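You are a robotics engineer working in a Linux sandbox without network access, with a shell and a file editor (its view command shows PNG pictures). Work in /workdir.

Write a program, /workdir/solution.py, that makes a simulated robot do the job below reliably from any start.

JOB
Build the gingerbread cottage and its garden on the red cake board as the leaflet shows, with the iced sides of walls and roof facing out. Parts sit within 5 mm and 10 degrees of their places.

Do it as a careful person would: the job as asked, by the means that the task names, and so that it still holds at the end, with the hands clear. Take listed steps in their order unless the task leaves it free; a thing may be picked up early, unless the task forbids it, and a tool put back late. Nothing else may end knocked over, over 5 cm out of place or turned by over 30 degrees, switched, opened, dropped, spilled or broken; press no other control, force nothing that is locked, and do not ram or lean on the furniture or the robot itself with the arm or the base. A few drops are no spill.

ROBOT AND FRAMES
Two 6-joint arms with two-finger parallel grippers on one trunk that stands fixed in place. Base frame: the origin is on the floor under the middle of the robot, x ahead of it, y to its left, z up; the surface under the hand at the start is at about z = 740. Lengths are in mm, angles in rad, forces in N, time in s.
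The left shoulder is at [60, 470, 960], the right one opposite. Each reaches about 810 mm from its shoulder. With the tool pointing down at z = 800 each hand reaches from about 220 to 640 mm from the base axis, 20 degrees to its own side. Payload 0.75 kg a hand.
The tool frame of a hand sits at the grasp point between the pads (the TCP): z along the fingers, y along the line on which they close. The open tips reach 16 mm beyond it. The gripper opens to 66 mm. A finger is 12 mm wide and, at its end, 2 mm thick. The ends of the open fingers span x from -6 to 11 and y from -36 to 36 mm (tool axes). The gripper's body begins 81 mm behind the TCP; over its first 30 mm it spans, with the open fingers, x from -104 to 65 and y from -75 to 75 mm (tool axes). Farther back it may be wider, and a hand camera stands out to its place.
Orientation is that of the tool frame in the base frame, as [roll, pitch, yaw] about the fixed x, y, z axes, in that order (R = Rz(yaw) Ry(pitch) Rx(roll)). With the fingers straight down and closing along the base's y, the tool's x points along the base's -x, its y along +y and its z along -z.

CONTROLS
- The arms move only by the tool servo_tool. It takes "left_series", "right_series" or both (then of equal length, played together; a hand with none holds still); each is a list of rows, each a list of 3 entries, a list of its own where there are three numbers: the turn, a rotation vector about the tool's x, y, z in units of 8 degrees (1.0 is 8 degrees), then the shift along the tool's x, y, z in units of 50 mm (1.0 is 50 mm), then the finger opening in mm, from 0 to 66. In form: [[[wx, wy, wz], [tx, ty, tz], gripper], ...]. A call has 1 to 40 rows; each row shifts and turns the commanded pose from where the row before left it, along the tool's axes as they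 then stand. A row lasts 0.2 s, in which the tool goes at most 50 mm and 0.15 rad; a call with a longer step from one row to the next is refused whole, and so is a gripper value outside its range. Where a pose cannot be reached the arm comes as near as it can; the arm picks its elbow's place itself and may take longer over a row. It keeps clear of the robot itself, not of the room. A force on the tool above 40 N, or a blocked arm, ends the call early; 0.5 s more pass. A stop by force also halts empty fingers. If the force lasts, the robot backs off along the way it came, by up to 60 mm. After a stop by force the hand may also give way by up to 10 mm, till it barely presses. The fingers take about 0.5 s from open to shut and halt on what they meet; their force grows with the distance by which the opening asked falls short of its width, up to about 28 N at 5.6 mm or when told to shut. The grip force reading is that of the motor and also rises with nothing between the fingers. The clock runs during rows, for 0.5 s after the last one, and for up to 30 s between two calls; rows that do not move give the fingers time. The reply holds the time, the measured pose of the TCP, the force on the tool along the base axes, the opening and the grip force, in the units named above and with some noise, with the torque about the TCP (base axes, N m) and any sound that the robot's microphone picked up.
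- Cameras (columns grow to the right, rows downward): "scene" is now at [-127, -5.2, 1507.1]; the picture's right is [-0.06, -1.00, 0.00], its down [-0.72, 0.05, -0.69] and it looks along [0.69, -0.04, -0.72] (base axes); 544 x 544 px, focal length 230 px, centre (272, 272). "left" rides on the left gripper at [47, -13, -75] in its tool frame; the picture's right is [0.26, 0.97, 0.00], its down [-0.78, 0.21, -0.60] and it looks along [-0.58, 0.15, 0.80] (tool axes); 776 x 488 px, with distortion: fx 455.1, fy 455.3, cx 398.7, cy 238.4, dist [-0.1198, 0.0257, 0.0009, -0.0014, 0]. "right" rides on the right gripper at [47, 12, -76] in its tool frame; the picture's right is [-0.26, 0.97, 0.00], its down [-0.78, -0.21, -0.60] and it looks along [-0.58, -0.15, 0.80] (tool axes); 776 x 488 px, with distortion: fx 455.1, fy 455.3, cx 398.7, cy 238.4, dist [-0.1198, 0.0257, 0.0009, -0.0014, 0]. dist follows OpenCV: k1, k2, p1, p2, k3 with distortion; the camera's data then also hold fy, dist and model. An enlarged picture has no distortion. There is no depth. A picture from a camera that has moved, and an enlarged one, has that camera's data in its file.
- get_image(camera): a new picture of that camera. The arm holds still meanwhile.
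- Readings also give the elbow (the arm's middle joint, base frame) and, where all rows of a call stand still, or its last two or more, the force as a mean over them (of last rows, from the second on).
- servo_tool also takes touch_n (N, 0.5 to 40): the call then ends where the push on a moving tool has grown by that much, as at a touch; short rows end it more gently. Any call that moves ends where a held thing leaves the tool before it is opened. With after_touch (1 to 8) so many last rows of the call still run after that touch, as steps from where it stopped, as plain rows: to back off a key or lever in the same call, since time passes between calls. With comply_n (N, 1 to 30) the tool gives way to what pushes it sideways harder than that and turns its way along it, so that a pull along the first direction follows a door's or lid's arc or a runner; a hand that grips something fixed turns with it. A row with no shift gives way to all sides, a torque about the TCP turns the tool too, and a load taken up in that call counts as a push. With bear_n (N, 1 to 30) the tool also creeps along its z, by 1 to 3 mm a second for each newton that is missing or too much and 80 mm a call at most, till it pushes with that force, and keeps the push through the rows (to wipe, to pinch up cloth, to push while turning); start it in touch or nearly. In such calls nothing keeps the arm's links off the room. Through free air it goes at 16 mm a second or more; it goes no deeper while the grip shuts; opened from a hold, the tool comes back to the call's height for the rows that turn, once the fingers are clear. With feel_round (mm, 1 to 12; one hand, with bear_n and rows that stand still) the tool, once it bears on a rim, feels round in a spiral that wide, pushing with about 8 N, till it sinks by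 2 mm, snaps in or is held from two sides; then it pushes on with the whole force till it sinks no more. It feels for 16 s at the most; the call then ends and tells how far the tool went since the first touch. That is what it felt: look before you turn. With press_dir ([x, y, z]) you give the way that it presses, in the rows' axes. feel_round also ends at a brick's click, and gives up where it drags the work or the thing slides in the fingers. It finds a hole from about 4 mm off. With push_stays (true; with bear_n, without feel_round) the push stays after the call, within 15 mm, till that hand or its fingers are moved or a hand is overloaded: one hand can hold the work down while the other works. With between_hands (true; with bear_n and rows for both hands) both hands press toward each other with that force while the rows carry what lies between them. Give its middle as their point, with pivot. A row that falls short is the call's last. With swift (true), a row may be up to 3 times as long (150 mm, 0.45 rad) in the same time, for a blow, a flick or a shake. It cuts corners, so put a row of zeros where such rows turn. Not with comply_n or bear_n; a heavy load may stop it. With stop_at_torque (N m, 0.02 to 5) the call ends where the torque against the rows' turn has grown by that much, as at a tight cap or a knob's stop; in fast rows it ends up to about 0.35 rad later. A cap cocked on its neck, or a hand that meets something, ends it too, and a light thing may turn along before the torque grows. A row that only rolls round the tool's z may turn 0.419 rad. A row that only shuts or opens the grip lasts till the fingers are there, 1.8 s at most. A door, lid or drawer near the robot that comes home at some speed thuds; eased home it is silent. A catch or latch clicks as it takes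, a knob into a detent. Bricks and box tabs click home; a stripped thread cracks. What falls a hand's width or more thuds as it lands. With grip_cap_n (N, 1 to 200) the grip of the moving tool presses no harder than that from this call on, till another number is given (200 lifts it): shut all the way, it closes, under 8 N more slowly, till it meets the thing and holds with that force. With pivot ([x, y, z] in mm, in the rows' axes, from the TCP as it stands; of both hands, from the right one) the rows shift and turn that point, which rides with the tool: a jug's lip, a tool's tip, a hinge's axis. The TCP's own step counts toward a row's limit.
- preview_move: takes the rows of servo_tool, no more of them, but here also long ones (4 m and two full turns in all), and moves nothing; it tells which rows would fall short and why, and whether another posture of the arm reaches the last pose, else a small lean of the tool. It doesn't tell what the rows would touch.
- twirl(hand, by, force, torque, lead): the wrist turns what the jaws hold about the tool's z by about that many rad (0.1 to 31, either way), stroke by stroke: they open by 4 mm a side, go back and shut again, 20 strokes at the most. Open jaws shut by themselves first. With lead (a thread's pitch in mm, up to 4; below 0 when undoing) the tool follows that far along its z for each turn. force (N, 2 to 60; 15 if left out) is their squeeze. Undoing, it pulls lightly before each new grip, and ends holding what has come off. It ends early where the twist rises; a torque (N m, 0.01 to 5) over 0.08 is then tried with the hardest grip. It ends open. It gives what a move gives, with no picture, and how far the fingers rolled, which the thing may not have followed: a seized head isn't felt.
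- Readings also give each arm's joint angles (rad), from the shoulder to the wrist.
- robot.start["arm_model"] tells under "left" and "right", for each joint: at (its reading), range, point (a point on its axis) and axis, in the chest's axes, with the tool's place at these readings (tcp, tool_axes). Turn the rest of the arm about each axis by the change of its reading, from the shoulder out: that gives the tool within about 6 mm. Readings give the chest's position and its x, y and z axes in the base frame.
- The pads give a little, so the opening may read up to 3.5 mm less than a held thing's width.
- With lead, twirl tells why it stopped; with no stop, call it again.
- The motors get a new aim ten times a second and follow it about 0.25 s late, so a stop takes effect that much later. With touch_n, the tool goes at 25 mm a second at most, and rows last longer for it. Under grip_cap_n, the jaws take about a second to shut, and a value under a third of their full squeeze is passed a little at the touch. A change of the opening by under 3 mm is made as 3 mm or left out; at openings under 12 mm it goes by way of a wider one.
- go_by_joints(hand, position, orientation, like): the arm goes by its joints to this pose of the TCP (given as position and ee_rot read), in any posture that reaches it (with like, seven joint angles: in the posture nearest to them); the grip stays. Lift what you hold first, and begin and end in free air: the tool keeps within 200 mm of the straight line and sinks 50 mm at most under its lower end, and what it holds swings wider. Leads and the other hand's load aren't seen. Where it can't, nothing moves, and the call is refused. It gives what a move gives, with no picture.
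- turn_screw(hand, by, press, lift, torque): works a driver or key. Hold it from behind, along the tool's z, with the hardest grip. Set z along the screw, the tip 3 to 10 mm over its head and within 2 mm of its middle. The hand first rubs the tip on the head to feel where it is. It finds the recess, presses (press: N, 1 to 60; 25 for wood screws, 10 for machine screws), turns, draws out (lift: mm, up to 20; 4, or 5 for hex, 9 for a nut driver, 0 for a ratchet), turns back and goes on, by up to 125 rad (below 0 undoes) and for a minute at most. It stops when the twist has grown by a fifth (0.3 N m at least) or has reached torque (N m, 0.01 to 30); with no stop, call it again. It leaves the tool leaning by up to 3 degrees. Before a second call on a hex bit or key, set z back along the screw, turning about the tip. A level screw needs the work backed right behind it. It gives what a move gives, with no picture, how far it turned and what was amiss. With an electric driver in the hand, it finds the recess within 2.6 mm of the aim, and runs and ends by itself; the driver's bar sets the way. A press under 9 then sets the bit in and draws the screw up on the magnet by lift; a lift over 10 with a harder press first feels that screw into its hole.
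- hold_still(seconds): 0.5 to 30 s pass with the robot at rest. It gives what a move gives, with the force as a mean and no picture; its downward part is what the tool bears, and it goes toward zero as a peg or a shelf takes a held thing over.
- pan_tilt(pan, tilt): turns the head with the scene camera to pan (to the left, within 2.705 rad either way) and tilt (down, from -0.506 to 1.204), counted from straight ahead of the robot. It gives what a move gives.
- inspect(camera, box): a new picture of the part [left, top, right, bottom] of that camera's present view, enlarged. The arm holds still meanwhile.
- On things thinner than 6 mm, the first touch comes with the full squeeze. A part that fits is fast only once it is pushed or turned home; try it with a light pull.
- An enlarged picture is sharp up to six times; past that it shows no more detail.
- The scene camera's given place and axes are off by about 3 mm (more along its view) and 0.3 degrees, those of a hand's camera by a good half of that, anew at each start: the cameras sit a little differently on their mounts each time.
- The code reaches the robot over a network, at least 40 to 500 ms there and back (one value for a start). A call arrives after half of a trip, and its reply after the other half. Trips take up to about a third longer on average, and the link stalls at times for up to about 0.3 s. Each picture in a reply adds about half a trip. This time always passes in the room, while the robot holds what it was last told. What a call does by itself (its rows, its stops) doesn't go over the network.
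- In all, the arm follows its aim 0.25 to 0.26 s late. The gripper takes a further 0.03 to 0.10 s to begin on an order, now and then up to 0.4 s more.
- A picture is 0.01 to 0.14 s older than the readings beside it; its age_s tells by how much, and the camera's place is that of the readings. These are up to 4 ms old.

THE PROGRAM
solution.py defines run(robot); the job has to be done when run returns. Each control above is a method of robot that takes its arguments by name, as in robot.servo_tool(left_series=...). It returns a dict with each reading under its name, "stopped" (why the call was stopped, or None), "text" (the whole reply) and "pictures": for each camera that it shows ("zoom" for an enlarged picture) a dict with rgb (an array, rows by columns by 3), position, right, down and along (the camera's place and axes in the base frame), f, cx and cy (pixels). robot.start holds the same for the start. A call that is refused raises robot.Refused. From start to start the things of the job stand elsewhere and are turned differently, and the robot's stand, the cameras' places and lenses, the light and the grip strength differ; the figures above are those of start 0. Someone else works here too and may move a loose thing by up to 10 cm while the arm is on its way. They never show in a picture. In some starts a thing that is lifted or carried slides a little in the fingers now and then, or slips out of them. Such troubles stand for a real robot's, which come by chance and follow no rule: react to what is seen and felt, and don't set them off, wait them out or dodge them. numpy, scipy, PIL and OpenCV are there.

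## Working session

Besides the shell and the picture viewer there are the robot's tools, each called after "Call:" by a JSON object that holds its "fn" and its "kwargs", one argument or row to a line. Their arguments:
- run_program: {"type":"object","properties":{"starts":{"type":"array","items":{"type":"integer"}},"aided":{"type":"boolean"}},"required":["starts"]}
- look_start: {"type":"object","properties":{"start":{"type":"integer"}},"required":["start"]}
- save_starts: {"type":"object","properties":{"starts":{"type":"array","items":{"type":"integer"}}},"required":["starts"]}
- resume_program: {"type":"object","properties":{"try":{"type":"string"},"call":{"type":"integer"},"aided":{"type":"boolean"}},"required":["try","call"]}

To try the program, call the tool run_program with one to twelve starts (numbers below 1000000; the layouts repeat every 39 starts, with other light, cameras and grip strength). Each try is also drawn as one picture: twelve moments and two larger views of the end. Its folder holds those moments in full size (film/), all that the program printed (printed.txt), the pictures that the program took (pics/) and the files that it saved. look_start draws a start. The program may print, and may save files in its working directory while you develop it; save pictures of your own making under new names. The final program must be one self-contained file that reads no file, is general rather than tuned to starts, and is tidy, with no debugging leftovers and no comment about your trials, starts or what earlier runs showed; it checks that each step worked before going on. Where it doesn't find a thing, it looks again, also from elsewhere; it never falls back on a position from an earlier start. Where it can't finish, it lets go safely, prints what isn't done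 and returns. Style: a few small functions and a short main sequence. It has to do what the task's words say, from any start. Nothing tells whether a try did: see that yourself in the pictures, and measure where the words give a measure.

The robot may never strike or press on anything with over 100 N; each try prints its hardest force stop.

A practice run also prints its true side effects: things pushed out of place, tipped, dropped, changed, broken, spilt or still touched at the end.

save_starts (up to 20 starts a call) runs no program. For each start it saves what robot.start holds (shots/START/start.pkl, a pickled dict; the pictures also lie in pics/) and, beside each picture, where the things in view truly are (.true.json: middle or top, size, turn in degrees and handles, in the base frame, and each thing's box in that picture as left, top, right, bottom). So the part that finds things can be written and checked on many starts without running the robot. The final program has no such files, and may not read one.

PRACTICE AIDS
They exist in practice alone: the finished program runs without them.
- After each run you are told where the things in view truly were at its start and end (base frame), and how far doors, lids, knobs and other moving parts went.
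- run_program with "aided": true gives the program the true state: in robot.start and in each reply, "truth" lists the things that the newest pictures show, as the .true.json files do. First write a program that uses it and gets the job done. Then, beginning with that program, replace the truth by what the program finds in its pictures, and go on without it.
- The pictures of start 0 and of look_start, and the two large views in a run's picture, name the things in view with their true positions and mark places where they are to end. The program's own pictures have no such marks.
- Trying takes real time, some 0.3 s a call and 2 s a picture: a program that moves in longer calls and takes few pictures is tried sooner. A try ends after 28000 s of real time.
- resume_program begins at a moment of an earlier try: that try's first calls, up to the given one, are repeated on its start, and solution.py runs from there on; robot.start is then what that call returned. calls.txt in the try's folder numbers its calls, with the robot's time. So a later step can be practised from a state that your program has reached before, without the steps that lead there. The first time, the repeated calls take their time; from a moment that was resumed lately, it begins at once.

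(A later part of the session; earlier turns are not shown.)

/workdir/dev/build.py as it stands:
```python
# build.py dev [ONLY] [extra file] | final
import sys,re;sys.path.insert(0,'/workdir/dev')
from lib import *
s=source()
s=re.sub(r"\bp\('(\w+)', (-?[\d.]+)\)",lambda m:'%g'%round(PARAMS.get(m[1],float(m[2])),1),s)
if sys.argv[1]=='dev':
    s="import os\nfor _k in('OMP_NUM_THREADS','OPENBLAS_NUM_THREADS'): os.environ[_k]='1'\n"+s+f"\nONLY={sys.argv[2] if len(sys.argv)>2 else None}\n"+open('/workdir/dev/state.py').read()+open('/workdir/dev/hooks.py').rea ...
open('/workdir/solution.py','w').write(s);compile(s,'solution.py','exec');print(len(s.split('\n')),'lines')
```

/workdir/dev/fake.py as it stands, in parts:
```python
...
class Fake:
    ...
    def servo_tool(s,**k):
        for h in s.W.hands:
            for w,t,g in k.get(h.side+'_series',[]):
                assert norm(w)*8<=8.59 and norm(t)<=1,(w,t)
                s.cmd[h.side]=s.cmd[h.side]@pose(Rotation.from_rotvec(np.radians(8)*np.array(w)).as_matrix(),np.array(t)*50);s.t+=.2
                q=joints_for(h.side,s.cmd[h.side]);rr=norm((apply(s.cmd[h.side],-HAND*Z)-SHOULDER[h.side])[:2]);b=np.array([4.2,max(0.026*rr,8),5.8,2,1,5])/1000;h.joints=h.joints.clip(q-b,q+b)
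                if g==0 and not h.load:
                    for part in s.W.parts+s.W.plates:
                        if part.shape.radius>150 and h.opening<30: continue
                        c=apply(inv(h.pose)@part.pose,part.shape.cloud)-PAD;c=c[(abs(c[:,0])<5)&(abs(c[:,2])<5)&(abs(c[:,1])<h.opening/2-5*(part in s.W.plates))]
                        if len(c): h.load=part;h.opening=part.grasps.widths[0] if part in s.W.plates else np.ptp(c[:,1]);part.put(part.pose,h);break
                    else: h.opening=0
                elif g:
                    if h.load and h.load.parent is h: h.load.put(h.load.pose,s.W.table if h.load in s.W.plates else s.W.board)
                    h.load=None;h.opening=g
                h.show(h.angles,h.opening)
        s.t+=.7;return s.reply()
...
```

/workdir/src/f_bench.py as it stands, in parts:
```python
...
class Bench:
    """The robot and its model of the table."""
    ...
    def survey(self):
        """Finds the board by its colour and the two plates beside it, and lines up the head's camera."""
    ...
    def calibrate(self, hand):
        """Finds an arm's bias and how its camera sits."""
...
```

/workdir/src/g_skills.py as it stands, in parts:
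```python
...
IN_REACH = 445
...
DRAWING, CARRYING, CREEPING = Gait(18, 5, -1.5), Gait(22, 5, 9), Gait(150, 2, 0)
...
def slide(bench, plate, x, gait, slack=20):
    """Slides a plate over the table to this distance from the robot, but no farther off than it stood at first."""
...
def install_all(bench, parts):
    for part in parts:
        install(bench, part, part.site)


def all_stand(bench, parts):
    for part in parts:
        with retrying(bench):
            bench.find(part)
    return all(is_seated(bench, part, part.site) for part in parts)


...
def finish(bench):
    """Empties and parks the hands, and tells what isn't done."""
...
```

```bash
cd /workdir; cat > dev/x_lol.py <<'EOF'
def experiment(robot):
    bench = Bench(robot)
    try:
        bench.survey()
        for hand in bench.hands: bench.calibrate(hand)
        all_stand(bench, bench.parts[8:])
        slide(bench, bench.board, IN_REACH, DRAWING, slack=15)
        install_all(bench, bench.parts[11:13])
    except bench.troubles as trouble:
        print(f'Stopped: {trouble}.')
    finish(bench)
EOF
sed -i 's/if g==0 and not h.load:/if g<3 and not h.load:/; s/else: h.opening=0$/else: h.opening=g/; s/                elif g:/                elif g>=3:/' dev/fake.py
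python dev/build.py dev None dev/x_lol.py && timeout 570 python dev/fake.py 1; grep -v "fit \|steer\|home\|misfit" tmp/fake/dev.log | cut -c1-200 | tail -50
```

```text
2146 lines
Not in place: side wall, side wall, door gable, window gable, door, roof panel, roof panel, chimney, tree, tree, tree, fence, fence, purple gumdrop, purple gumdrop, yellow gumdrop, yellow gumdrop.
[52 102s]    travel right to [ 500.  -230.5  810.8] z [-2. -4. -9.] left [ 0.1 -3.2 -4.4 -0.3  0.3 -0.8] q [  6.  10.   8.  -3.  17. -20.] bias [-0.4  0.4  0.3  0.6  0.   1.2] cpu 0.6
[62 110s]    shut right 21.16900332377645
[65 113s] plan lollipop right cost 0.2 pad [ 0.1  0.  52.5] w 21   cpu 0.0
[65 113s] ease_in lollipop right site
[67 126s]    travel right to [ 539.8 -467.5  803.4] z [  2.   1. -10.] left [ 0.2  0.1  0.1 -0.  -0.   0.1] q [-0.  5. 17.  2.  6. 25.] bias [-0.4  0.4  0.2  0.6  0.1  1.1] cpu 0.8
[68 132s]    travel left to [ 446.3 -176.7  896.2] z [ 8. -5. -4.] left [4.1 3.4 4.2 0.  0.  0.4] q [12. 11.  5. -9.  6. -8.] bias [ 0.2  0.6  0.2 -2.6  1.8  0.8] cpu 0.4
[83 137s] let_go right
[89 141s] ===== 12 lollipop 51s [  35.8 -284.8  -25.1    0.3   80.8    0.5]
[90 147s]    travel left to [ 300.  470. 1010.] z [ -0.  -0. -10.] left [ 3.5 -1.  -0.   0.2  0.  -0.9] q [ 0. -4. 21.  0. 14. -0.] bias [ 0.2  0.5  0.3 -2.6  1.8  0.9] cpu 0.4
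[91 154s]    travel right to [ 300. -470. 1010.] z [ -0.  -0. -10.] left [ 1.4  0.2 -1.   0.1  0.2 -0.4] q [ 0. -4. 21. -0. 14. -0.] bias [-0.4  0.4  0.3  0.6  0.   1.1] cpu 0.2
[92 154s] drag board
[94 162s]    travel right to [428.4 -84.9 824. ] z [ -0.   0. -10.] left [ 0.9 -2.4  5.3  0.1 -0.2 -0.2] q [  8.   8.  12.  -0.  12. -24.] bias [-0.4  0.4  0.3  0.6  0.   1.1] cpu 0.5
[104 171s]    shut right 42
[115 192s] let_go right
[118 203s]    travel right to [ 300. -470. 1010.] z [ -0.  -0. -10.] left [ 1.9  1.  -0.4 -0.   0.1  0.5] q [ 0. -4. 21. -0. 14. -0.] bias [-0.4  0.4  0.2  0.6  0.2  1.1] cpu 0.4
[120 203s] plan lollipop right cost 1.1 pad [ 0.   0.  52.5] w 21   cpu 5.0
[120 203s] pick_up lollipop
[122 208s]    travel right to [ 338.5 -469.1  802.2] z [ 3.  6. -7.] left [ 2.1 -1.1  4.1 -0.2 -0.5 -0.3] q [ -5.   3.  25.  12.   8. -23.] bias [-0.4  0.4  0.2  0.6  0.2  1.1] cpu 0.1
[138 217s]    shut right 21.051810719986303
[141 220s] plan lollipop right cost 0.2 pad [ 0.   0.  52.5] w 21   cpu 0.1
[141 220s] ease_in lollipop right site
[142 228s]    travel right to [386.8  10.  854.2] z [ 9.  0. -5.] left [ 1.2 -2.5 -1.8 -0.4  0.2 -0.1] q [ 13.   8.  14. -13.  10. -12.] bias [-0.4  0.4  0.3  0.5  0.1  1.2] cpu 0.9
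[143 234s]    travel left to [502.2 223.8 997.5] z [  0. -10.  -2.] left [-1.5  2.6  4.7 -0.1 -0.3  0.2] q [ 1.  4. 17. 15. 13. 13.] bias [ 0.2  0.5  0.3 -2.6  1.8  0.9] cpu 0.1
[163 242s] let_go right
[169 246s] ===== 11 lollipop 44s [ 0.  -0.3 -1.  -0.7  0.1  0.9]
[171 252s]    travel left to [ 300.  470. 1010.] z [ -0.  -0. -10.] left [ 3.3 -1.4 -1.  -0.2  0.3  0.5] q [-0. -4. 21.  0. 14. -0.] bias [ 0.2  0.6  0.2 -2.6  1.9  0.9] cpu 0.1
[172 260s]    travel right to [ 300. -470. 1010.] z [ -0.  -0. -10.] left [ 2.1  0.7 -0.2 -0.1  0.   0.5] q [ 0. -4. 21. -0. 14. -0.] bias [-0.4  0.4  0.2  0.6  0.1  1.1] cpu 0.6
[178 264s]    travel right to [ 344.8 -534.   818.4] z [ 4.  6. -7.] left [ 1.6 -1.2  4.3 -0.3 -0.4 -0.3] q [ -7.   3.  24.  11.  10. -18.] bias [-0.4  0.4  0.2  0.6  0.1  1.1] cpu 0.1
[180 264s] identify lollipop True at [ 434.1 -465.2  759.4] tilt 81 on tray cpu 4.4 
[180 264s] plan lollipop right cost 2.2 pad [ 0.  -0.  52.5] w 21  STOPOVER [ 525.3 -433.1  754.5] [-0.  -1.   0.2] cpu 11.3
[180 264s] pick_up lollipop
[182 272s]    travel right to [ 423.8 -490.2  816.7] z [ 4.  4. -8.] left [-3.7 -1.4 -4.3  0.1  0.6 -0. ] q [-3.  3. 23. 12.  5. 12.] bias [-0.4  0.4  0.3  0.6  0.   1.1] cpu 0.1
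[192 279s]    shut right 21.173337926902864
[195 282s] plan lollipop right cost 0.2 pad [-0.   0.  52.5] w 21  STOPOVER [ 541.2 -437.4  754.5] [-0.5 -0.9  0.2] cpu 11.4
[195 282s] ease_in lollipop right site
[197 293s]    travel right to [ 515.5 -473.9  801.8] z [-0. -5. -9.] left [-0.9 -0.7 -0.6  0.1  0.1 -0.2] q [  2.   7.  16.  -6.  11. -11.] bias [-0.4  0.4  0.3  0.6  0.   1.1] cpu 0.6
[209 299s] let_go right
[214 303s] plan lollipop right cost 0.7 pad [ 0.   0.  52.5] w 21   cpu 4.6
[214 303s] pick_up lollipop
[216 313s]    travel right to [ 501.6 -505.8  823.1] z [ 2.  3. -9.] left [ 1.   1.   0.7 -0.1 -0.2  0.4] q [-2.  5. 18.  5.  8. 15.] bias [-0.4  0.4  0.2  0.6  0.1  1.1] cpu 0.2
[226 321s]    shut right 21.260798656142732
[229 323s] plan lollipop right cost 0.0 pad [ 0.  -0.1 52.5] w 21   cpu 0.1
[229 323s] ease_in lollipop right site
[230 332s]    travel right to [ 400.1 -189.2  859.4] z [-1.  9. -5.] left [ 0.3 -0.5 -0.2 -0.1  0.2 -0.1] q [  3.   5.  20.  13.  11. -24.] bias [-0.4  0.4  0.3  0.7  0.1  1. ] cpu 0.4
[231 337s]    travel left to [331.8 -69.3 910.9] z [-2. -4. -9.] left [ 2.3  3.6  4.9 -0.  -0.4 -0. ] q [10.  8.  9.  5. 12.  1.] bias [ 0.2  0.6  0.2 -2.6  1.9  0.9] cpu 0.2
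[250 344s] let_go right
[256 348s] ===== 12 lollipop 102s [-0.   0.  -1.  -0.1 -0.2 -2.7]
[257 353s]    travel left to [ 300.  470. 1010.] z [ -0.  -0. -10.] left [ 4.1 -2.8 -0.3 -0.2  0.1 -0.3] q [ 0. -4. 21.  0. 14. -0.] bias [ 0.2  0.6  0.2 -2.6  1.9  0.9] cpu 0.2
[258 359s]    travel right to [ 300. -470. 1010.] z [ -0.  -0. -10.] left [ 0.9  0.8 -1.6  0.1  0.3  0.4] q [ 0. -4. 21. -0. 14. -0.] bias [-0.4  0.4  0.3  0.6  0.   1.1] cpu 0.2
[258 359s] END cpu 112.564899159
```

Call:
{"fn": "run_program", "kwargs": {
  "starts": [71,1,10,29,34,38,14,21,9,4,22,11],
  "aided": true
}}

```text
start 71: the program ran to its end; ended at 540 s after 264 calls; force stops 0; side effects: cottage lolly broken; picture: runs/023_start71/film.png
truly, at the start (base frame, mm): gingerbread side wall middle [390.0, 280.0, 785.0], turned -90.0 degrees; gingerbread side wall middle [444.0, 280.0, 785.0], turned -90.0 degrees; gingerbread door gable middle [606.0, 280.0, 807.0], turned -90.0 degrees; gingerbread window gable middle [660.0, 280.0, 807.0], turned -90.0 degrees; sugar door middle [415.0, 390.0, 773.0], turned 0.0 degrees; gingerbread roof panel middle [498.0, 280.0, 798.0], turned -90.0 degrees; gingerbread roof panel middle [552.0, 280.0, 798.0], turned -90.0 degrees; gingerbread chimney middle [490.0, 390.0, 771.0], turned -90.0 degrees; tree cookie middle [586.0, -196.0, 788.0], turned -85.0 degrees; tree cookie middle [593.0, -271.0, 788.0], turned -85.0 degrees; tree cookie middle [599.0, -345.0, 788.0], turned -85.0 degrees; lollipop middle [484.0, -193.0, 759.0], turned -13.0 degrees; lollipop middle [541.0, -294.0, 759.0], turned 91.0 degrees; gingerbread fence middle [459.0, -232.0, 770.0], turned -85.0 degrees; gingerbread fence middle [468.0, -332.0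, 770.0], turned -85.0 degrees; gumdrop middle [555.0, -191.0, 762.0], turned -92.0 degrees
truly, at the end (base frame, mm): gingerbread side wall middle [390.0, 280.0, 785.0], turned -90.0 degrees; gingerbread side wall middle [444.0, 280.0, 785.0], turned -90.0 degrees; gingerbread door gable middle [606.0, 280.0, 807.0], turned -90.0 degrees; gingerbread window gable middle [660.0, 280.0, 807.0], turned -90.0 degrees; sugar door middle [415.0, 390.0, 773.0], turned 0.0 degrees; gingerbread roof panel middle [498.0, 280.0, 798.0], turned -90.0 degrees; gingerbread roof panel middle [552.0, 280.0, 798.0], turned -90.0 degrees; gingerbread chimney middle [490.0, 390.0, 771.0], turned -90.0 degrees; tree cookie middle [586.0, -196.0, 788.0], turned -85.0 degrees; tree cookie middle [593.0, -271.0, 788.0], turned -85.0 degrees; tree cookie middle [599.0, -345.0, 788.0], turned -85.0 degrees; lollipop middle [402.0, -82.0, 783.0], turned -122.0 degrees; gingerbread fence middle [459.0, -232.0, 770.0], turned -85.0 degrees; gingerbread fence middle [468.0, -332.0, 770.0], turned -85.0 degrees; gumdrop middle [555.0, -191.0, 762.0], turned -92.0 degrees; gumdrop middle [498.0, -290.0, 762.0], turned 137.0 degrees
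Not in place: side wall, side wall, door gable, window gable, door, roof panel, roof panel, chimney, tree, tree, tree, fence, fence, purple gumdrop, purple gumdrop, yellow gumdrop, yellow gumdrop.

start 1: the program ran to its end; ended at 462 s after 257 calls; force stops 0; side effects: none; picture: runs/023_start1/film.png
truly, at the start (base frame, mm): gingerbread side wall middle [396.0, 198.0, 785.0], turned -96.0 degrees; gingerbread side wall middle [450.0, 192.0, 785.0], turned -96.0 degrees; gingerbread door gable middle [611.0, 174.0, 807.0], turned -96.0 degrees; gingerbread window gable middle [665.0, 168.0, 807.0], turned -96.0 degrees; sugar door middle [434.0, 304.0, 773.0], turned -6.0 degrees; gingerbread roof panel middle [504.0, 186.0, 798.0], turned -96.0 degrees; gingerbread roof panel middle [557.0, 180.0, 798.0], turned -96.0 degrees; gingerbread chimney middle [508.0, 296.0, 771.0], turned -96.0 degrees; tree cookie middle [595.0, -300.0, 788.0], turned -90.0 degrees; tree cookie middle [595.0, -375.0, 788.0], turned -90.0 degrees; tree cookie middle [595.0, -450.0, 788.0], turned -90.0 degrees; lollipop middle [478.0, -243.0, 748.0], turned -54.0 degrees; lollipop middle [372.0, -416.0, 754.0], turned -135.0 degrees; gingerbread fence middle [465.0, -325.0, 770.0], turned -90.0 degrees; gingerbread fence middle [465.0, -425.0, 770.0], turned -90.0 degrees; gumdrop middle [561.0, -299.0, 762.0], turned 107.0 degrees
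truly, at the end (base frame, mm): gingerbread side wall middle [396.0, 198.0, 785.0], turned -96.0 degrees; gingerbread side wall middle [450.0, 192.0, 785.0], turned -96.0 degrees; gingerbread door gable middle [611.0, 174.0, 807.0], turned -96.0 degrees; gingerbread window gable middle [665.0, 168.0, 807.0], turned -96.0 degrees; sugar door middle [434.0, 304.0, 773.0], turned -6.0 degrees; gingerbread roof panel middle [504.0, 186.0, 798.0], turned -96.0 degrees; gingerbread roof panel middle [557.0, 180.0, 798.0], turned -96.0 degrees; gingerbread chimney middle [508.0, 296.0, 771.0], turned -96.0 degrees; tree cookie middle [595.0, -300.0, 788.0], turned -90.0 degrees; tree cookie middle [595.0, -375.0, 788.0], turned -90.0 degrees; tree cookie middle [595.0, -450.0, 788.0], turned -90.0 degrees; lollipop middle [389.0, -180.0, 783.0], turned 41.0 degrees; lollipop middle [387.0, 10.0, 783.0], turned 147.0 degrees; gingerbread fence middle [465.0, -325.0, 770.0], turned -90.0 degrees; gingerbread fence middle [465.0, -425.0, 770.0], turned -90.0 degrees; gumdrop middle [506.0, -459.0, 762.0], turned -32.0 degrees
Not in place: side wall, side wall, door gable, window gable, door, roof panel, roof panel, chimney, tree, tree, tree, fence, fence, purple gumdrop, purple gumdrop, yellow gumdrop, yellow gumdrop.

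start 10: the program ran to its end; ended at 496 s after 281 calls; force stops 0; side effects: none; picture: runs/023_start10/film.png
truly, at the start (base frame, mm): gingerbread side wall middle [442.0, 338.0, 785.0], turned -93.0 degrees; gingerbread side wall middle [496.0, 335.0, 785.0], turned -93.0 degrees; gingerbread door gable middle [658.0, 326.0, 807.0], turned -93.0 degrees; gingerbread window gable middle [712.0, 323.0, 807.0], turned -93.0 degrees; sugar door middle [473.0, 446.0, 773.0], turned -3.0 degrees; gingerbread roof panel middle [550.0, 332.0, 798.0], turned -93.0 degrees; gingerbread roof panel middle [604.0, 329.0, 798.0], turned -93.0 degrees; gingerbread chimney middle [548.0, 442.0, 771.0], turned -93.0 degrees; tree cookie middle [638.0, -165.0, 788.0], turned -95.0 degrees; tree cookie middle [632.0, -239.0, 788.0], turned -95.0 degrees; tree cookie middle [626.0, -314.0, 788.0], turned -95.0 degrees; lollipop middle [572.0, -115.0, 754.0], turned -53.0 degrees; lollipop middle [597.0, -270.0, 759.0], turned -82.0 degrees; gingerbread fence middle [507.0, -179.0, 770.0], turned -95.0 degrees; gingerbread fence middle [499.0, -279.0, 770.0], turned -95.0 degrees; gumdrop middle [462.0, -176.0, 762.0], turned 122.0 degrees
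truly, at the end (base frame, mm): gingerbread side wall middle [442.0, 338.0, 785.0], turned -93.0 degrees; gingerbread side wall middle [496.0, 335.0, 785.0], turned -93.0 degrees; gingerbread door gable middle [658.0, 326.0, 807.0], turned -93.0 degrees; gingerbread window gable middle [712.0, 323.0, 807.0], turned -93.0 degrees; sugar door middle [473.0, 446.0, 773.0], turned -3.0 degrees; gingerbread roof panel middle [550.0, 332.0, 798.0], turned -93.0 degrees; gingerbread roof panel middle [604.0, 329.0, 798.0], turned -93.0 degrees; gingerbread chimney middle [548.0, 442.0, 771.0], turned -93.0 degrees; tree cookie middle [638.0, -165.0, 788.0], turned -95.0 degrees; tree cookie middle [632.0, -239.0, 788.0], turned -95.0 degrees; tree cookie middle [626.0, -314.0, 788.0], turned -95.0 degrees; lollipop middle [385.0, -31.0, 783.0], turned 84.0 degrees; lollipop middle [389.0, 158.0, 783.0], turned 156.0 degrees; gingerbread fence middle [507.0, -179.0, 770.0], turned -95.0 degrees; gingerbread fence middle [499.0, -279.0, 770.0], turned -95.0 degrees; gumdrop middle [462.0, -176.0, 762.0], turned 122.0 degrees
Setback: stopped in row 10 (left hand): the held thing left the tool; the commanded pose is now the measured one.
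Not in place: side wall, side wall, door gable, window gable, door, roof panel, roof panel, chimney, tree, tree, tree, fence, fence, purple gumdrop, purple gumdrop, yellow gumdrop, yellow gumdrop.

start 29: the program ran to its end; ended at 594 s after 265 calls; force stops 0; side effects: none; picture: runs/023_start29/film.png
truly, at the start (base frame, mm): gingerbread side wall middle [390.0, 222.0, 785.0], turned -87.0 degrees; gingerbread side wall middle [444.0, 225.0, 785.0], turned -87.0 degrees; gingerbread door gable middle [606.0, 232.0, 807.0], turned -87.0 degrees; gingerbread window gable middle [660.0, 235.0, 807.0], turned -87.0 degrees; sugar door middle [410.0, 333.0, 773.0], turned 3.0 degrees; gingerbread roof panel middle [498.0, 227.0, 798.0], turned -87.0 degrees; gingerbread roof panel middle [552.0, 230.0, 798.0], turned -87.0 degrees; gingerbread chimney middle [485.0, 337.0, 771.0], turned -87.0 degrees; tree cookie middle [595.0, -250.0, 788.0], turned -90.0 degrees; tree cookie middle [595.0, -325.0, 788.0], turned -90.0 degrees; tree cookie middle [595.0, -400.0, 788.0], turned -90.0 degrees; lollipop middle [437.0, -284.0, 760.0], turned -27.0 degrees; lollipop middle [549.0, -397.0, 759.0], turned 3.0 degrees; gingerbread fence middle [465.0, -275.0, 770.0], turned -90.0 degrees; gingerbread fence middle [465.0, -375.0, 770.0], turned -90.0 degrees; gumdrop middle [506.0, -193.0, 750.0], turned -25.0 degrees
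truly, at the end (base frame, mm): gingerbread side wall middle [390.0, 222.0, 785.0], turned -87.0 degrees; gingerbread side wall middle [444.0, 225.0, 785.0], turned -87.0 degrees; gingerbread door gable middle [606.0, 232.0, 807.0], turned -87.0 degrees; gingerbread window gable middle [660.0, 235.0, 807.0], turned -87.0 degrees; sugar door middle [410.0, 333.0, 773.0], turned 3.0 degrees; gingerbread roof panel middle [498.0, 227.0, 798.0], turned -87.0 degrees; gingerbread roof panel middle [552.0, 230.0, 798.0], turned -87.0 degrees; gingerbread chimney middle [485.0, 337.0, 771.0], turned -87.0 degrees; tree cookie middle [595.0, -250.0, 788.0], turned -90.0 degrees; tree cookie middle [595.0, -325.0, 788.0], turned -90.0 degrees; tree cookie middle [595.0, -400.0, 788.0], turned -90.0 degrees; lollipop middle [393.0, 57.0, 783.0], turned -52.0 degrees; lollipop middle [394.0, -133.0, 783.0], turned -155.0 degrees; gingerbread fence middle [465.0, -275.0, 770.0], turned -90.0 degrees; gingerbread fence middle [465.0, -375.0, 770.0], turned -90.0 degrees; gumdrop middle [690.0, -398.0, 750.0], turned -87.0 degrees
Not in place: side wall, side wall, door gable, window gable, door, roof panel, roof panel, chimney, tree, tree, tree, fence, fence, purple gumdrop, purple gumdrop, yellow gumdrop, yellow gumdrop.

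start 34: the program ran to its end; ended at 717 s after 355 calls; force stops 0; side effects: none; picture: runs/023_start34/film.png
truly, at the start (base frame, mm): gingerbread side wall middle [441.0, 166.0, 785.0], turned -87.0 degrees; gingerbread side wall middle [495.0, 169.0, 785.0], turned -87.0 degrees; gingerbread door gable middle [657.0, 178.0, 807.0], turned -87.0 degrees; gingerbread window gable middle [711.0, 181.0, 807.0], turned -87.0 degrees; gingerbread roof panel middle [549.0, 172.0, 798.0], turned -87.0 degrees; gingerbread roof panel middle [603.0, 175.0, 798.0], turned -87.0 degrees; gingerbread chimney middle [535.0, 282.0, 771.0], turned -87.0 degrees; tree cookie middle [645.0, -300.0, 788.0], turned -90.0 degrees; tree cookie middle [645.0, -375.0, 788.0], turned -90.0 degrees; tree cookie middle [645.0, -450.0, 788.0], turned -90.0 degrees; lollipop middle [595.0, -254.0, 753.0], turned -123.0 degrees; lollipop middle [494.0, -494.0, 754.0], turned -131.0 degrees; gingerbread fence middle [515.0, -325.0, 770.0], turned -90.0 degrees; gingerbread fence middle [515.0, -425.0, 770.0], turned -90.0 degrees; gumdrop middle [431.0, -209.0, 749.0], turned -64.0 degrees; gumdrop middle [696.0, -375.0, 762.0], turned 18.0 degrees
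truly, at the end (base frame, mm): gingerbread side wall middle [441.0, 166.0, 785.0], turned -87.0 degrees; gingerbread side wall middle [495.0, 169.0, 785.0], turned -87.0 degrees; gingerbread door gable middle [657.0, 178.0, 807.0], turned -87.0 degrees; gingerbread window gable middle [711.0, 181.0, 807.0], turned -87.0 degrees; gingerbread roof panel middle [549.0, 172.0, 798.0], turned -87.0 degrees; gingerbread roof panel middle [603.0, 175.0, 798.0], turned -87.0 degrees; gingerbread chimney middle [535.0, 282.0, 771.0], turned -87.0 degrees; tree cookie middle [645.0, -300.0, 788.0], turned -90.0 degrees; tree cookie middle [645.0, -375.0, 788.0], turned -90.0 degrees; tree cookie middle [645.0, -450.0, 788.0], turned -90.0 degrees; lollipop middle [403.0, 15.0, 783.0], turned 84.0 degrees; lollipop middle [402.0, -175.0, 783.0], turned -30.0 degrees; gingerbread fence middle [515.0, -325.0, 770.0], turned -90.0 degrees; gingerbread fence middle [515.0, -425.0, 770.0], turned -90.0 degrees; gumdrop middle [609.0, -461.0, 762.0], turned -113.0 degrees; sweets rack middle [575.0, -375.0, 754.0], turned -90.0 degrees
Not in place: side wall, side wall, door gable, window gable, door, roof panel, roof panel, chimney, tree, tree, tree, fence, fence, purple gumdrop, purple gumdrop, yellow gumdrop, yellow gumdrop.

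start 38: the program ran to its end; ended at 459 s after 244 calls; force stops 0; side effects: none; picture: runs/023_start38/film.png
truly, at the start (base frame, mm): gingerbread side wall middle [290.0, 330.0, 785.0], turned -90.0 degrees; gingerbread side wall middle [344.0, 330.0, 785.0], turned -90.0 degrees; gingerbread door gable middle [506.0, 330.0, 807.0], turned -90.0 degrees; gingerbread window gable middle [560.0, 330.0, 807.0], turned -90.0 degrees; sugar door middle [315.0, 440.0, 773.0], turned 0.0 degrees; gingerbread roof panel middle [398.0, 330.0, 798.0], turned -90.0 degrees; gingerbread roof panel middle [452.0, 330.0, 798.0], turned -90.0 degrees; gingerbread chimney middle [390.0, 440.0, 771.0], turned -90.0 degrees; tree cookie middle [472.0, -150.0, 788.0], turned -92.0 degrees; tree cookie middle [469.0, -225.0, 788.0], turned -92.0 degrees; tree cookie middle [467.0, -300.0, 788.0], turned -92.0 degrees; lollipop middle [399.0, -92.0, 747.0], turned -66.0 degrees; lollipop middle [402.0, -295.0, 759.0], turned 66.0 degrees; gingerbread fence middle [341.0, -170.0, 770.0], turned -92.0 degrees; gingerbread fence middle [338.0, -270.0, 770.0], turned -92.0 degrees; gumdrop middle [382.0, -159.0, 762.0], turned -69.0 degrees
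truly, at the end (base frame, mm): gingerbread side wall middle [290.0, 330.0, 785.0], turned -90.0 degrees; gingerbread side wall middle [344.0, 330.0, 785.0], turned -90.0 degrees; gingerbread door gable middle [506.0, 330.0, 807.0], turned -90.0 degrees; gingerbread window gable middle [560.0, 330.0, 807.0], turned -90.0 degrees; sugar door middle [315.0, 440.0, 773.0], turned 0.0 degrees; gingerbread roof panel middle [398.0, 330.0, 798.0], turned -90.0 degrees; gingerbread roof panel middle [452.0, 330.0, 798.0], turned -90.0 degrees; gingerbread chimney middle [390.0, 440.0, 771.0], turned -90.0 degrees; tree cookie middle [472.0, -150.0, 788.0], turned -92.0 degrees; tree cookie middle [469.0, -225.0, 788.0], turned -92.0 degrees; tree cookie middle [467.0, -300.0, 788.0], turned -92.0 degrees; lollipop middle [387.0, 160.0, 783.0], turned 44.0 degrees; lollipop middle [388.0, -30.0, 783.0], turned 43.0 degrees; gingerbread fence middle [341.0, -170.0, 770.0], turned -92.0 degrees; gingerbread fence middle [338.0, -270.0, 770.0], turned -92.0 degrees; gumdrop middle [382.0, -159.0, 762.0], turned -69.0 degrees
Not in place: side wall, side wall, door gable, window gable, door, roof panel, roof panel, chimney, tree, tree, tree, fence, fence, purple gumdrop, purple gumdrop, yellow gumdrop, yellow gumdrop.

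start 14: the program ran to its end; ended at 571 s after 235 calls; force stops 0; side effects: none; picture: runs/023_start14/film.png
truly, at the start (base frame, mm): gingerbread side wall middle [452.0, 240.0, 785.0], turned -91.0 degrees; gingerbread side wall middle [506.0, 238.0, 785.0], turned -91.0 degrees; gingerbread door gable middle [668.0, 235.0, 807.0], turned -91.0 degrees; gingerbread window gable middle [722.0, 233.0, 807.0], turned -91.0 degrees; gingerbread roof panel middle [560.0, 237.0, 798.0], turned -91.0 degrees; gingerbread roof panel middle [614.0, 236.0, 798.0], turned -91.0 degrees; gingerbread chimney middle [554.0, 347.0, 771.0], turned -91.0 degrees; tree cookie middle [630.0, -266.0, 788.0], turned -94.0 degrees; tree cookie middle [625.0, -341.0, 788.0], turned -94.0 degrees; tree cookie middle [620.0, -416.0, 788.0], turned -94.0 degrees; lollipop middle [496.0, -219.0, 757.0], turned 46.0 degrees; lollipop middle [466.0, -455.0, 753.0], turned 97.0 degrees; gingerbread fence middle [498.0, -282.0, 770.0], turned -94.0 degrees; gingerbread fence middle [492.0, -382.0, 770.0], turned -94.0 degrees; gumdrop middle [595.0, -257.0, 762.0], turned -175.0 degrees; gumdrop middle [520.0, -421.0, 762.0], turned 37.0 degrees
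truly, at the end (base frame, mm): gingerbread side wall middle [452.0, 240.0, 785.0], turned -91.0 degrees; gingerbread side wall middle [506.0, 238.0, 785.0], turned -91.0 degrees; gingerbread door gable middle [668.0, 235.0, 807.0], turned -91.0 degrees; gingerbread window gable middle [722.0, 233.0, 807.0], turned -91.0 degrees; gingerbread roof panel middle [560.0, 237.0, 798.0], turned -91.0 degrees; gingerbread roof panel middle [614.0, 236.0, 798.0], turned -91.0 degrees; gingerbread chimney middle [554.0, 347.0, 771.0], turned -91.0 degrees; tree cookie middle [630.0, -266.0, 788.0], turned -94.0 degrees; tree cookie middle [625.0, -341.0, 788.0], turned -94.0 degrees; tree cookie middle [620.0, -416.0, 788.0], turned -94.0 degrees; lollipop middle [404.0, -117.0, 783.0], turned 92.0 degrees; gingerbread fence middle [498.0, -282.0, 770.0], turned -94.0 degrees; gingerbread fence middle [492.0, -382.0, 770.0], turned -94.0 degrees; gumdrop middle [465.0, -310.0, 762.0], turned -94.0 degrees; sweets rack middle [555.0, -336.0, 754.0], turned -94.0 degrees; biscuit rack middle [587.0, 261.0, 756.0], turned -91.0 degrees
Setback: stopped in row 11 (right hand): the held thing left the tool; the commanded pose is now the measured one.
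Not in place: side wall, side wall, door gable, window gable, door, roof panel, roof panel, chimney, tree, tree, tree, fence, fence, purple gumdrop, purple gumdrop, yellow gumdrop, yellow gumdrop.

start 21: the program ran to its end; ended at 349 s after 176 calls; force stops 0; side effects: none; picture: runs/023_start21/film.png
truly, at the start (base frame, mm): gingerbread side wall middle [294.0, 338.0, 785.0], turned -94.0 degrees; gingerbread side wall middle [348.0, 334.0, 785.0], turned -94.0 degrees; gingerbread door gable middle [509.0, 324.0, 807.0], turned -94.0 degrees; gingerbread window gable middle [563.0, 320.0, 807.0], turned -94.0 degrees; sugar door middle [326.0, 446.0, 773.0], turned -4.0 degrees; gingerbread roof panel middle [402.0, 331.0, 798.0], turned -94.0 degrees; gingerbread roof panel middle [456.0, 327.0, 798.0], turned -94.0 degrees; gingerbread chimney middle [379.0, 446.0, 771.0], turned 176.0 degrees; tree cookie middle [495.0, -150.0, 788.0], turned -90.0 degrees; tree cookie middle [495.0, -225.0, 788.0], turned -90.0 degrees; tree cookie middle [495.0, -300.0, 788.0], turned -90.0 degrees; lollipop middle [452.0, -164.0, 759.0], turned 31.0 degrees; lollipop middle [528.0, -215.0, 759.0], turned 155.0 degrees; gingerbread fence middle [365.0, -175.0, 770.0], turned -90.0 degrees; gingerbread fence middle [365.0, -275.0, 770.0], turned -90.0 degrees; gumdrop middle [260.0, -88.0, 749.0], turned -131.0 degrees
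truly, at the end (base frame, mm): gingerbread side wall middle [294.0, 338.0, 785.0], turned -94.0 degrees; gingerbread side wall middle [348.0, 334.0, 785.0], turned -94.0 degrees; gingerbread door gable middle [509.0, 324.0, 807.0], turned -94.0 degrees; gingerbread window gable middle [563.0, 320.0, 807.0], turned -94.0 degrees; sugar door middle [326.0, 446.0, 773.0], turned -4.0 degrees; gingerbread roof panel middle [402.0, 331.0, 798.0], turned -94.0 degrees; gingerbread roof panel middle [456.0, 327.0, 798.0], turned -94.0 degrees; gingerbread chimney middle [379.0, 446.0, 771.0], turned 176.0 degrees; tree cookie middle [495.0, -150.0, 788.0], turned -90.0 degrees; tree cookie middle [495.0, -225.0, 788.0], turned -90.0 degrees; tree cookie middle [495.0, -300.0, 788.0], turned -90.0 degrees; lollipop middle [388.0, -30.0, 783.0], turned 77.0 degrees; lollipop middle [388.0, 160.0, 783.0], turned -154.0 degrees; gingerbread fence middle [365.0, -175.0, 770.0], turned -90.0 degrees; gingerbread fence middle [365.0, -275.0, 770.0], turned -90.0 degrees; gumdrop middle [260.0, -88.0, 749.0], turned -131.0 degrees
Not in place: side wall, side wall, door gable, window gable, door, roof panel, roof panel, chimney, tree, tree, tree, fence, fence, purple gumdrop, purple gumdrop, yellow gumdrop, yellow gumdrop.

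start 9: the program ran to its end; ended at 353 s after 173 calls; force stops 0; side effects: none; picture: runs/023_start9/film.png
truly, at the start (base frame, mm): gingerbread side wall middle [290.0, 324.0, 785.0], turned -87.0 degrees; gingerbread side wall middle [344.0, 327.0, 785.0], turned -87.0 degrees; gingerbread door gable middle [506.0, 336.0, 807.0], turned -87.0 degrees; gingerbread window gable middle [560.0, 339.0, 807.0], turned -87.0 degrees; sugar door middle [309.0, 435.0, 773.0], turned 3.0 degrees; gingerbread roof panel middle [398.0, 330.0, 798.0], turned -87.0 degrees; gingerbread roof panel middle [452.0, 333.0, 798.0], turned -87.0 degrees; gingerbread chimney middle [384.0, 439.0, 771.0], turned -87.0 degrees; tree cookie middle [495.0, -150.0, 788.0], turned -90.0 degrees; tree cookie middle [495.0, -225.0, 788.0], turned -90.0 degrees; tree cookie middle [495.0, -300.0, 788.0], turned -90.0 degrees; lollipop middle [437.0, -146.0, 759.0], turned -72.0 degrees; lollipop middle [578.0, -212.0, 771.0], turned -63.0 degrees; gingerbread fence middle [365.0, -175.0, 770.0], turned -90.0 degrees; gingerbread fence middle [365.0, -275.0, 770.0], turned -90.0 degrees; gumdrop middle [389.0, -121.0, 762.0], turned -86.0 degrees
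truly, at the end (base frame, mm): gingerbread side wall middle [290.0, 324.0, 785.0], turned -87.0 degrees; gingerbread side wall middle [344.0, 327.0, 785.0], turned -87.0 degrees; gingerbread door gable middle [506.0, 336.0, 807.0], turned -87.0 degrees; gingerbread window gable middle [560.0, 339.0, 807.0], turned -87.0 degrees; sugar door middle [309.0, 435.0, 773.0], turned 3.0 degrees; gingerbread roof panel middle [398.0, 330.0, 798.0], turned -87.0 degrees; gingerbread roof panel middle [452.0, 333.0, 798.0], turned -87.0 degrees; gingerbread chimney middle [384.0, 439.0, 771.0], turned -87.0 degrees; tree cookie middle [495.0, -150.0, 788.0], turned -90.0 degrees; tree cookie middle [495.0, -225.0, 788.0], turned -90.0 degrees; tree cookie middle [495.0, -300.0, 788.0], turned -90.0 degrees; lollipop middle [389.0, 159.0, 783.0], turned 160.0 degrees; lollipop middle [388.0, -30.0, 783.0], turned -80.0 degrees; gingerbread fence middle [365.0, -175.0, 770.0], turned -90.0 degrees; gingerbread fence middle [365.0, -275.0, 770.0], turned -90.0 degrees; gumdrop middle [389.0, -121.0, 762.0], turned -86.0 degrees
Not in place: side wall, side wall, door gable, window gable, door, roof panel, roof panel, chimney, tree, tree, tree, fence, fence, purple gumdrop, purple gumdrop, yellow gumdrop, yellow gumdrop.

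start 4: the program ran to its end; ended at 414 s after 197 calls; force stops 0; side effects: none; picture: runs/023_start4/film.png
truly, at the start (base frame, mm): gingerbread side wall middle [343.0, 181.0, 785.0], turned -91.0 degrees; gingerbread side wall middle [397.0, 179.0, 785.0], turned -91.0 degrees; gingerbread door gable middle [558.0, 175.0, 807.0], turned -91.0 degrees; gingerbread window gable middle [612.0, 174.0, 807.0], turned -91.0 degrees; sugar door middle [370.0, 290.0, 773.0], turned -1.0 degrees; gingerbread roof panel middle [450.0, 178.0, 798.0], turned -91.0 degrees; gingerbread roof panel middle [504.0, 177.0, 798.0], turned -91.0 degrees; gingerbread chimney middle [445.0, 288.0, 771.0], turned -91.0 degrees; tree cookie middle [545.0, -300.0, 788.0], turned -90.0 degrees; tree cookie middle [545.0, -375.0, 788.0], turned -90.0 degrees; tree cookie middle [545.0, -450.0, 788.0], turned -90.0 degrees; lollipop middle [379.0, -327.0, 759.0], turned -23.0 degrees; lollipop middle [604.0, -455.0, 759.0], turned -90.0 degrees; gingerbread fence middle [415.0, -325.0, 770.0], turned -90.0 degrees; gingerbread fence middle [415.0, -425.0, 770.0], turned -90.0 degrees; gumdrop middle [421.0, -266.0, 762.0], turned -173.0 degrees
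truly, at the end (base frame, mm): gingerbread side wall middle [343.0, 181.0, 785.0], turned -91.0 degrees; gingerbread side wall middle [397.0, 179.0, 785.0], turned -91.0 degrees; gingerbread door gable middle [558.0, 175.0, 807.0], turned -91.0 degrees; gingerbread window gable middle [612.0, 174.0, 807.0], turned -91.0 degrees; sugar door middle [370.0, 290.0, 773.0], turned -1.0 degrees; gingerbread roof panel middle [450.0, 178.0, 798.0], turned -91.0 degrees; gingerbread roof panel middle [504.0, 177.0, 798.0], turned -91.0 degrees; gingerbread chimney middle [445.0, 288.0, 771.0], turned -91.0 degrees; tree cookie middle [545.0, -300.0, 788.0], turned -90.0 degrees; tree cookie middle [545.0, -375.0, 788.0], turned -90.0 degrees; tree cookie middle [545.0, -450.0, 788.0], turned -90.0 degrees; lollipop middle [408.0, 5.0, 783.0], turned 126.0 degrees; lollipop middle [404.0, -185.0, 783.0], turned 115.0 degrees; gingerbread fence middle [415.0, -325.0, 770.0], turned -90.0 degrees; gingerbread fence middle [415.0, -425.0, 770.0], turned -90.0 degrees; gumdrop middle [421.0, -266.0, 762.0], turned -173.0 degrees
Not in place: side wall, side wall, door gable, window gable, door, roof panel, roof panel, chimney, tree, tree, tree, fence, fence, purple gumdrop, purple gumdrop, yellow gumdrop, yellow gumdrop.

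start 22: the program ran to its end; ended at 499 s after 250 calls; force stops 0; side effects: none; picture: runs/023_start22/film.png
truly, at the start (base frame, mm): gingerbread side wall middle [340.0, 180.0, 785.0], turned -90.0 degrees; gingerbread side wall middle [394.0, 180.0, 785.0], turned -90.0 degrees; gingerbread door gable middle [556.0, 180.0, 807.0], turned -90.0 degrees; gingerbread window gable middle [610.0, 180.0, 807.0], turned -90.0 degrees; sugar door middle [365.0, 290.0, 773.0], turned 0.0 degrees; gingerbread roof panel middle [448.0, 180.0, 798.0], turned -90.0 degrees; gingerbread roof panel middle [502.0, 180.0, 798.0], turned -90.0 degrees; gingerbread chimney middle [440.0, 290.0, 771.0], turned -90.0 degrees; tree cookie middle [559.0, -307.0, 788.0], turned -93.0 degrees; tree cookie middle [555.0, -382.0, 788.0], turned -93.0 degrees; tree cookie middle [552.0, -457.0, 788.0], turned -93.0 degrees; lollipop middle [354.0, -263.0, 757.0], turned 172.0 degrees; lollipop middle [409.0, -483.0, 759.0], turned 1.0 degrees; gingerbread fence middle [428.0, -326.0, 770.0], turned -93.0 degrees; gingerbread fence middle [423.0, -426.0, 770.0], turned -93.0 degrees; gumdrop middle [453.0, -328.0, 762.0], turned 86.0 degrees
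truly, at the end (base frame, mm): gingerbread side wall middle [340.0, 180.0, 785.0], turned -90.0 degrees; gingerbread side wall middle [394.0, 180.0, 785.0], turned -90.0 degrees; gingerbread door gable middle [556.0, 180.0, 807.0], turned -90.0 degrees; gingerbread window gable middle [610.0, 180.0, 807.0], turned -90.0 degrees; sugar door middle [365.0, 290.0, 773.0], turned 0.0 degrees; gingerbread roof panel middle [448.0, 180.0, 798.0], turned -90.0 degrees; gingerbread roof panel middle [502.0, 180.0, 798.0], turned -90.0 degrees; gingerbread chimney middle [440.0, 290.0, 771.0], turned -90.0 degrees; tree cookie middle [559.0, -307.0, 788.0], turned -93.0 degrees; tree cookie middle [555.0, -382.0, 788.0], turned -93.0 degrees; tree cookie middle [552.0, -457.0, 788.0], turned -93.0 degrees; lollipop middle [409.0, 5.0, 783.0], turned 139.0 degrees; lollipop middle [405.0, -185.0, 783.0], turned 54.0 degrees; gingerbread fence middle [428.0, -326.0, 770.0], turned -93.0 degrees; gingerbread fence middle [423.0, -426.0, 770.0], turned -93.0 degrees; gumdrop middle [453.0, -328.0, 762.0], turned 86.0 degrees
Not in place: side wall, side wall, door gable, window gable, door, roof panel, roof panel, chimney, tree, tree, tree, fence, fence, purple gumdrop, purple gumdrop, yellow gumdrop, yellow gumdrop.

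start 11: the program ran to its end; ended at 423 s after 238 calls; force stops 0; side effects: none; picture: runs/023_start11/film.png
truly, at the start (base frame, mm): gingerbread side wall middle [299.0, 134.0, 785.0], turned -93.0 degrees; gingerbread side wall middle [353.0, 132.0, 785.0], turned -93.0 degrees; gingerbread door gable middle [514.0, 125.0, 807.0], turned -93.0 degrees; gingerbread window gable middle [568.0, 122.0, 807.0], turned -93.0 degrees; sugar door middle [329.0, 243.0, 773.0], turned -3.0 degrees; gingerbread roof panel middle [406.0, 129.0, 798.0], turned -93.0 degrees; gingerbread roof panel middle [460.0, 127.0, 798.0], turned -93.0 degrees; gingerbread chimney middle [404.0, 240.0, 771.0], turned -93.0 degrees; tree cookie middle [495.0, -350.0, 788.0], turned -90.0 degrees; tree cookie middle [495.0, -425.0, 788.0], turned -90.0 degrees; tree cookie middle [495.0, -500.0, 788.0], turned -90.0 degrees; lollipop middle [272.0, -409.0, 754.0], turned -109.0 degrees; lollipop middle [555.0, -497.0, 759.0], turned -126.0 degrees; gingerbread fence middle [365.0, -375.0, 770.0], turned -90.0 degrees; gingerbread fence middle [365.0, -475.0, 770.0], turned -90.0 degrees; gumdrop middle [463.0, -362.0, 762.0], turned 37.0 degrees
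truly, at the end (base frame, mm): gingerbread side wall middle [299.0, 134.0, 785.0], turned -93.0 degrees; gingerbread side wall middle [353.0, 132.0, 785.0], turned -93.0 degrees; gingerbread door gable middle [514.0, 125.0, 807.0], turned -93.0 degrees; gingerbread window gable middle [568.0, 122.0, 807.0], turned -93.0 degrees; sugar door middle [329.0, 243.0, 773.0], turned -3.0 degrees; gingerbread roof panel middle [406.0, 129.0, 798.0], turned -93.0 degrees; gingerbread roof panel middle [460.0, 127.0, 798.0], turned -93.0 degrees; gingerbread chimney middle [404.0, 240.0, 771.0], turned -93.0 degrees; tree cookie middle [495.0, -350.0, 788.0], turned -90.0 degrees; tree cookie middle [495.0, -425.0, 788.0], turned -90.0 degrees; tree cookie middle [495.0, -500.0, 788.0], turned -90.0 degrees; lollipop middle [388.0, -40.0, 783.0], turned 30.0 degrees; lollipop middle [388.0, -230.0, 783.0], turned 50.0 degrees; gingerbread fence middle [365.0, -375.0, 770.0], turned -90.0 degrees; gingerbread fence middle [365.0, -475.0, 770.0], turned -90.0 degrees; gumdrop middle [463.0, -362.0, 762.0], turned 37.0 degrees
Not in place: side wall, side wall, door gable, window gable, door, roof panel, roof panel, chimney, tree, tree, tree, fence, fence, purple gumdrop, purple gumdrop, yellow gumdrop, yellow gumdrop.
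```

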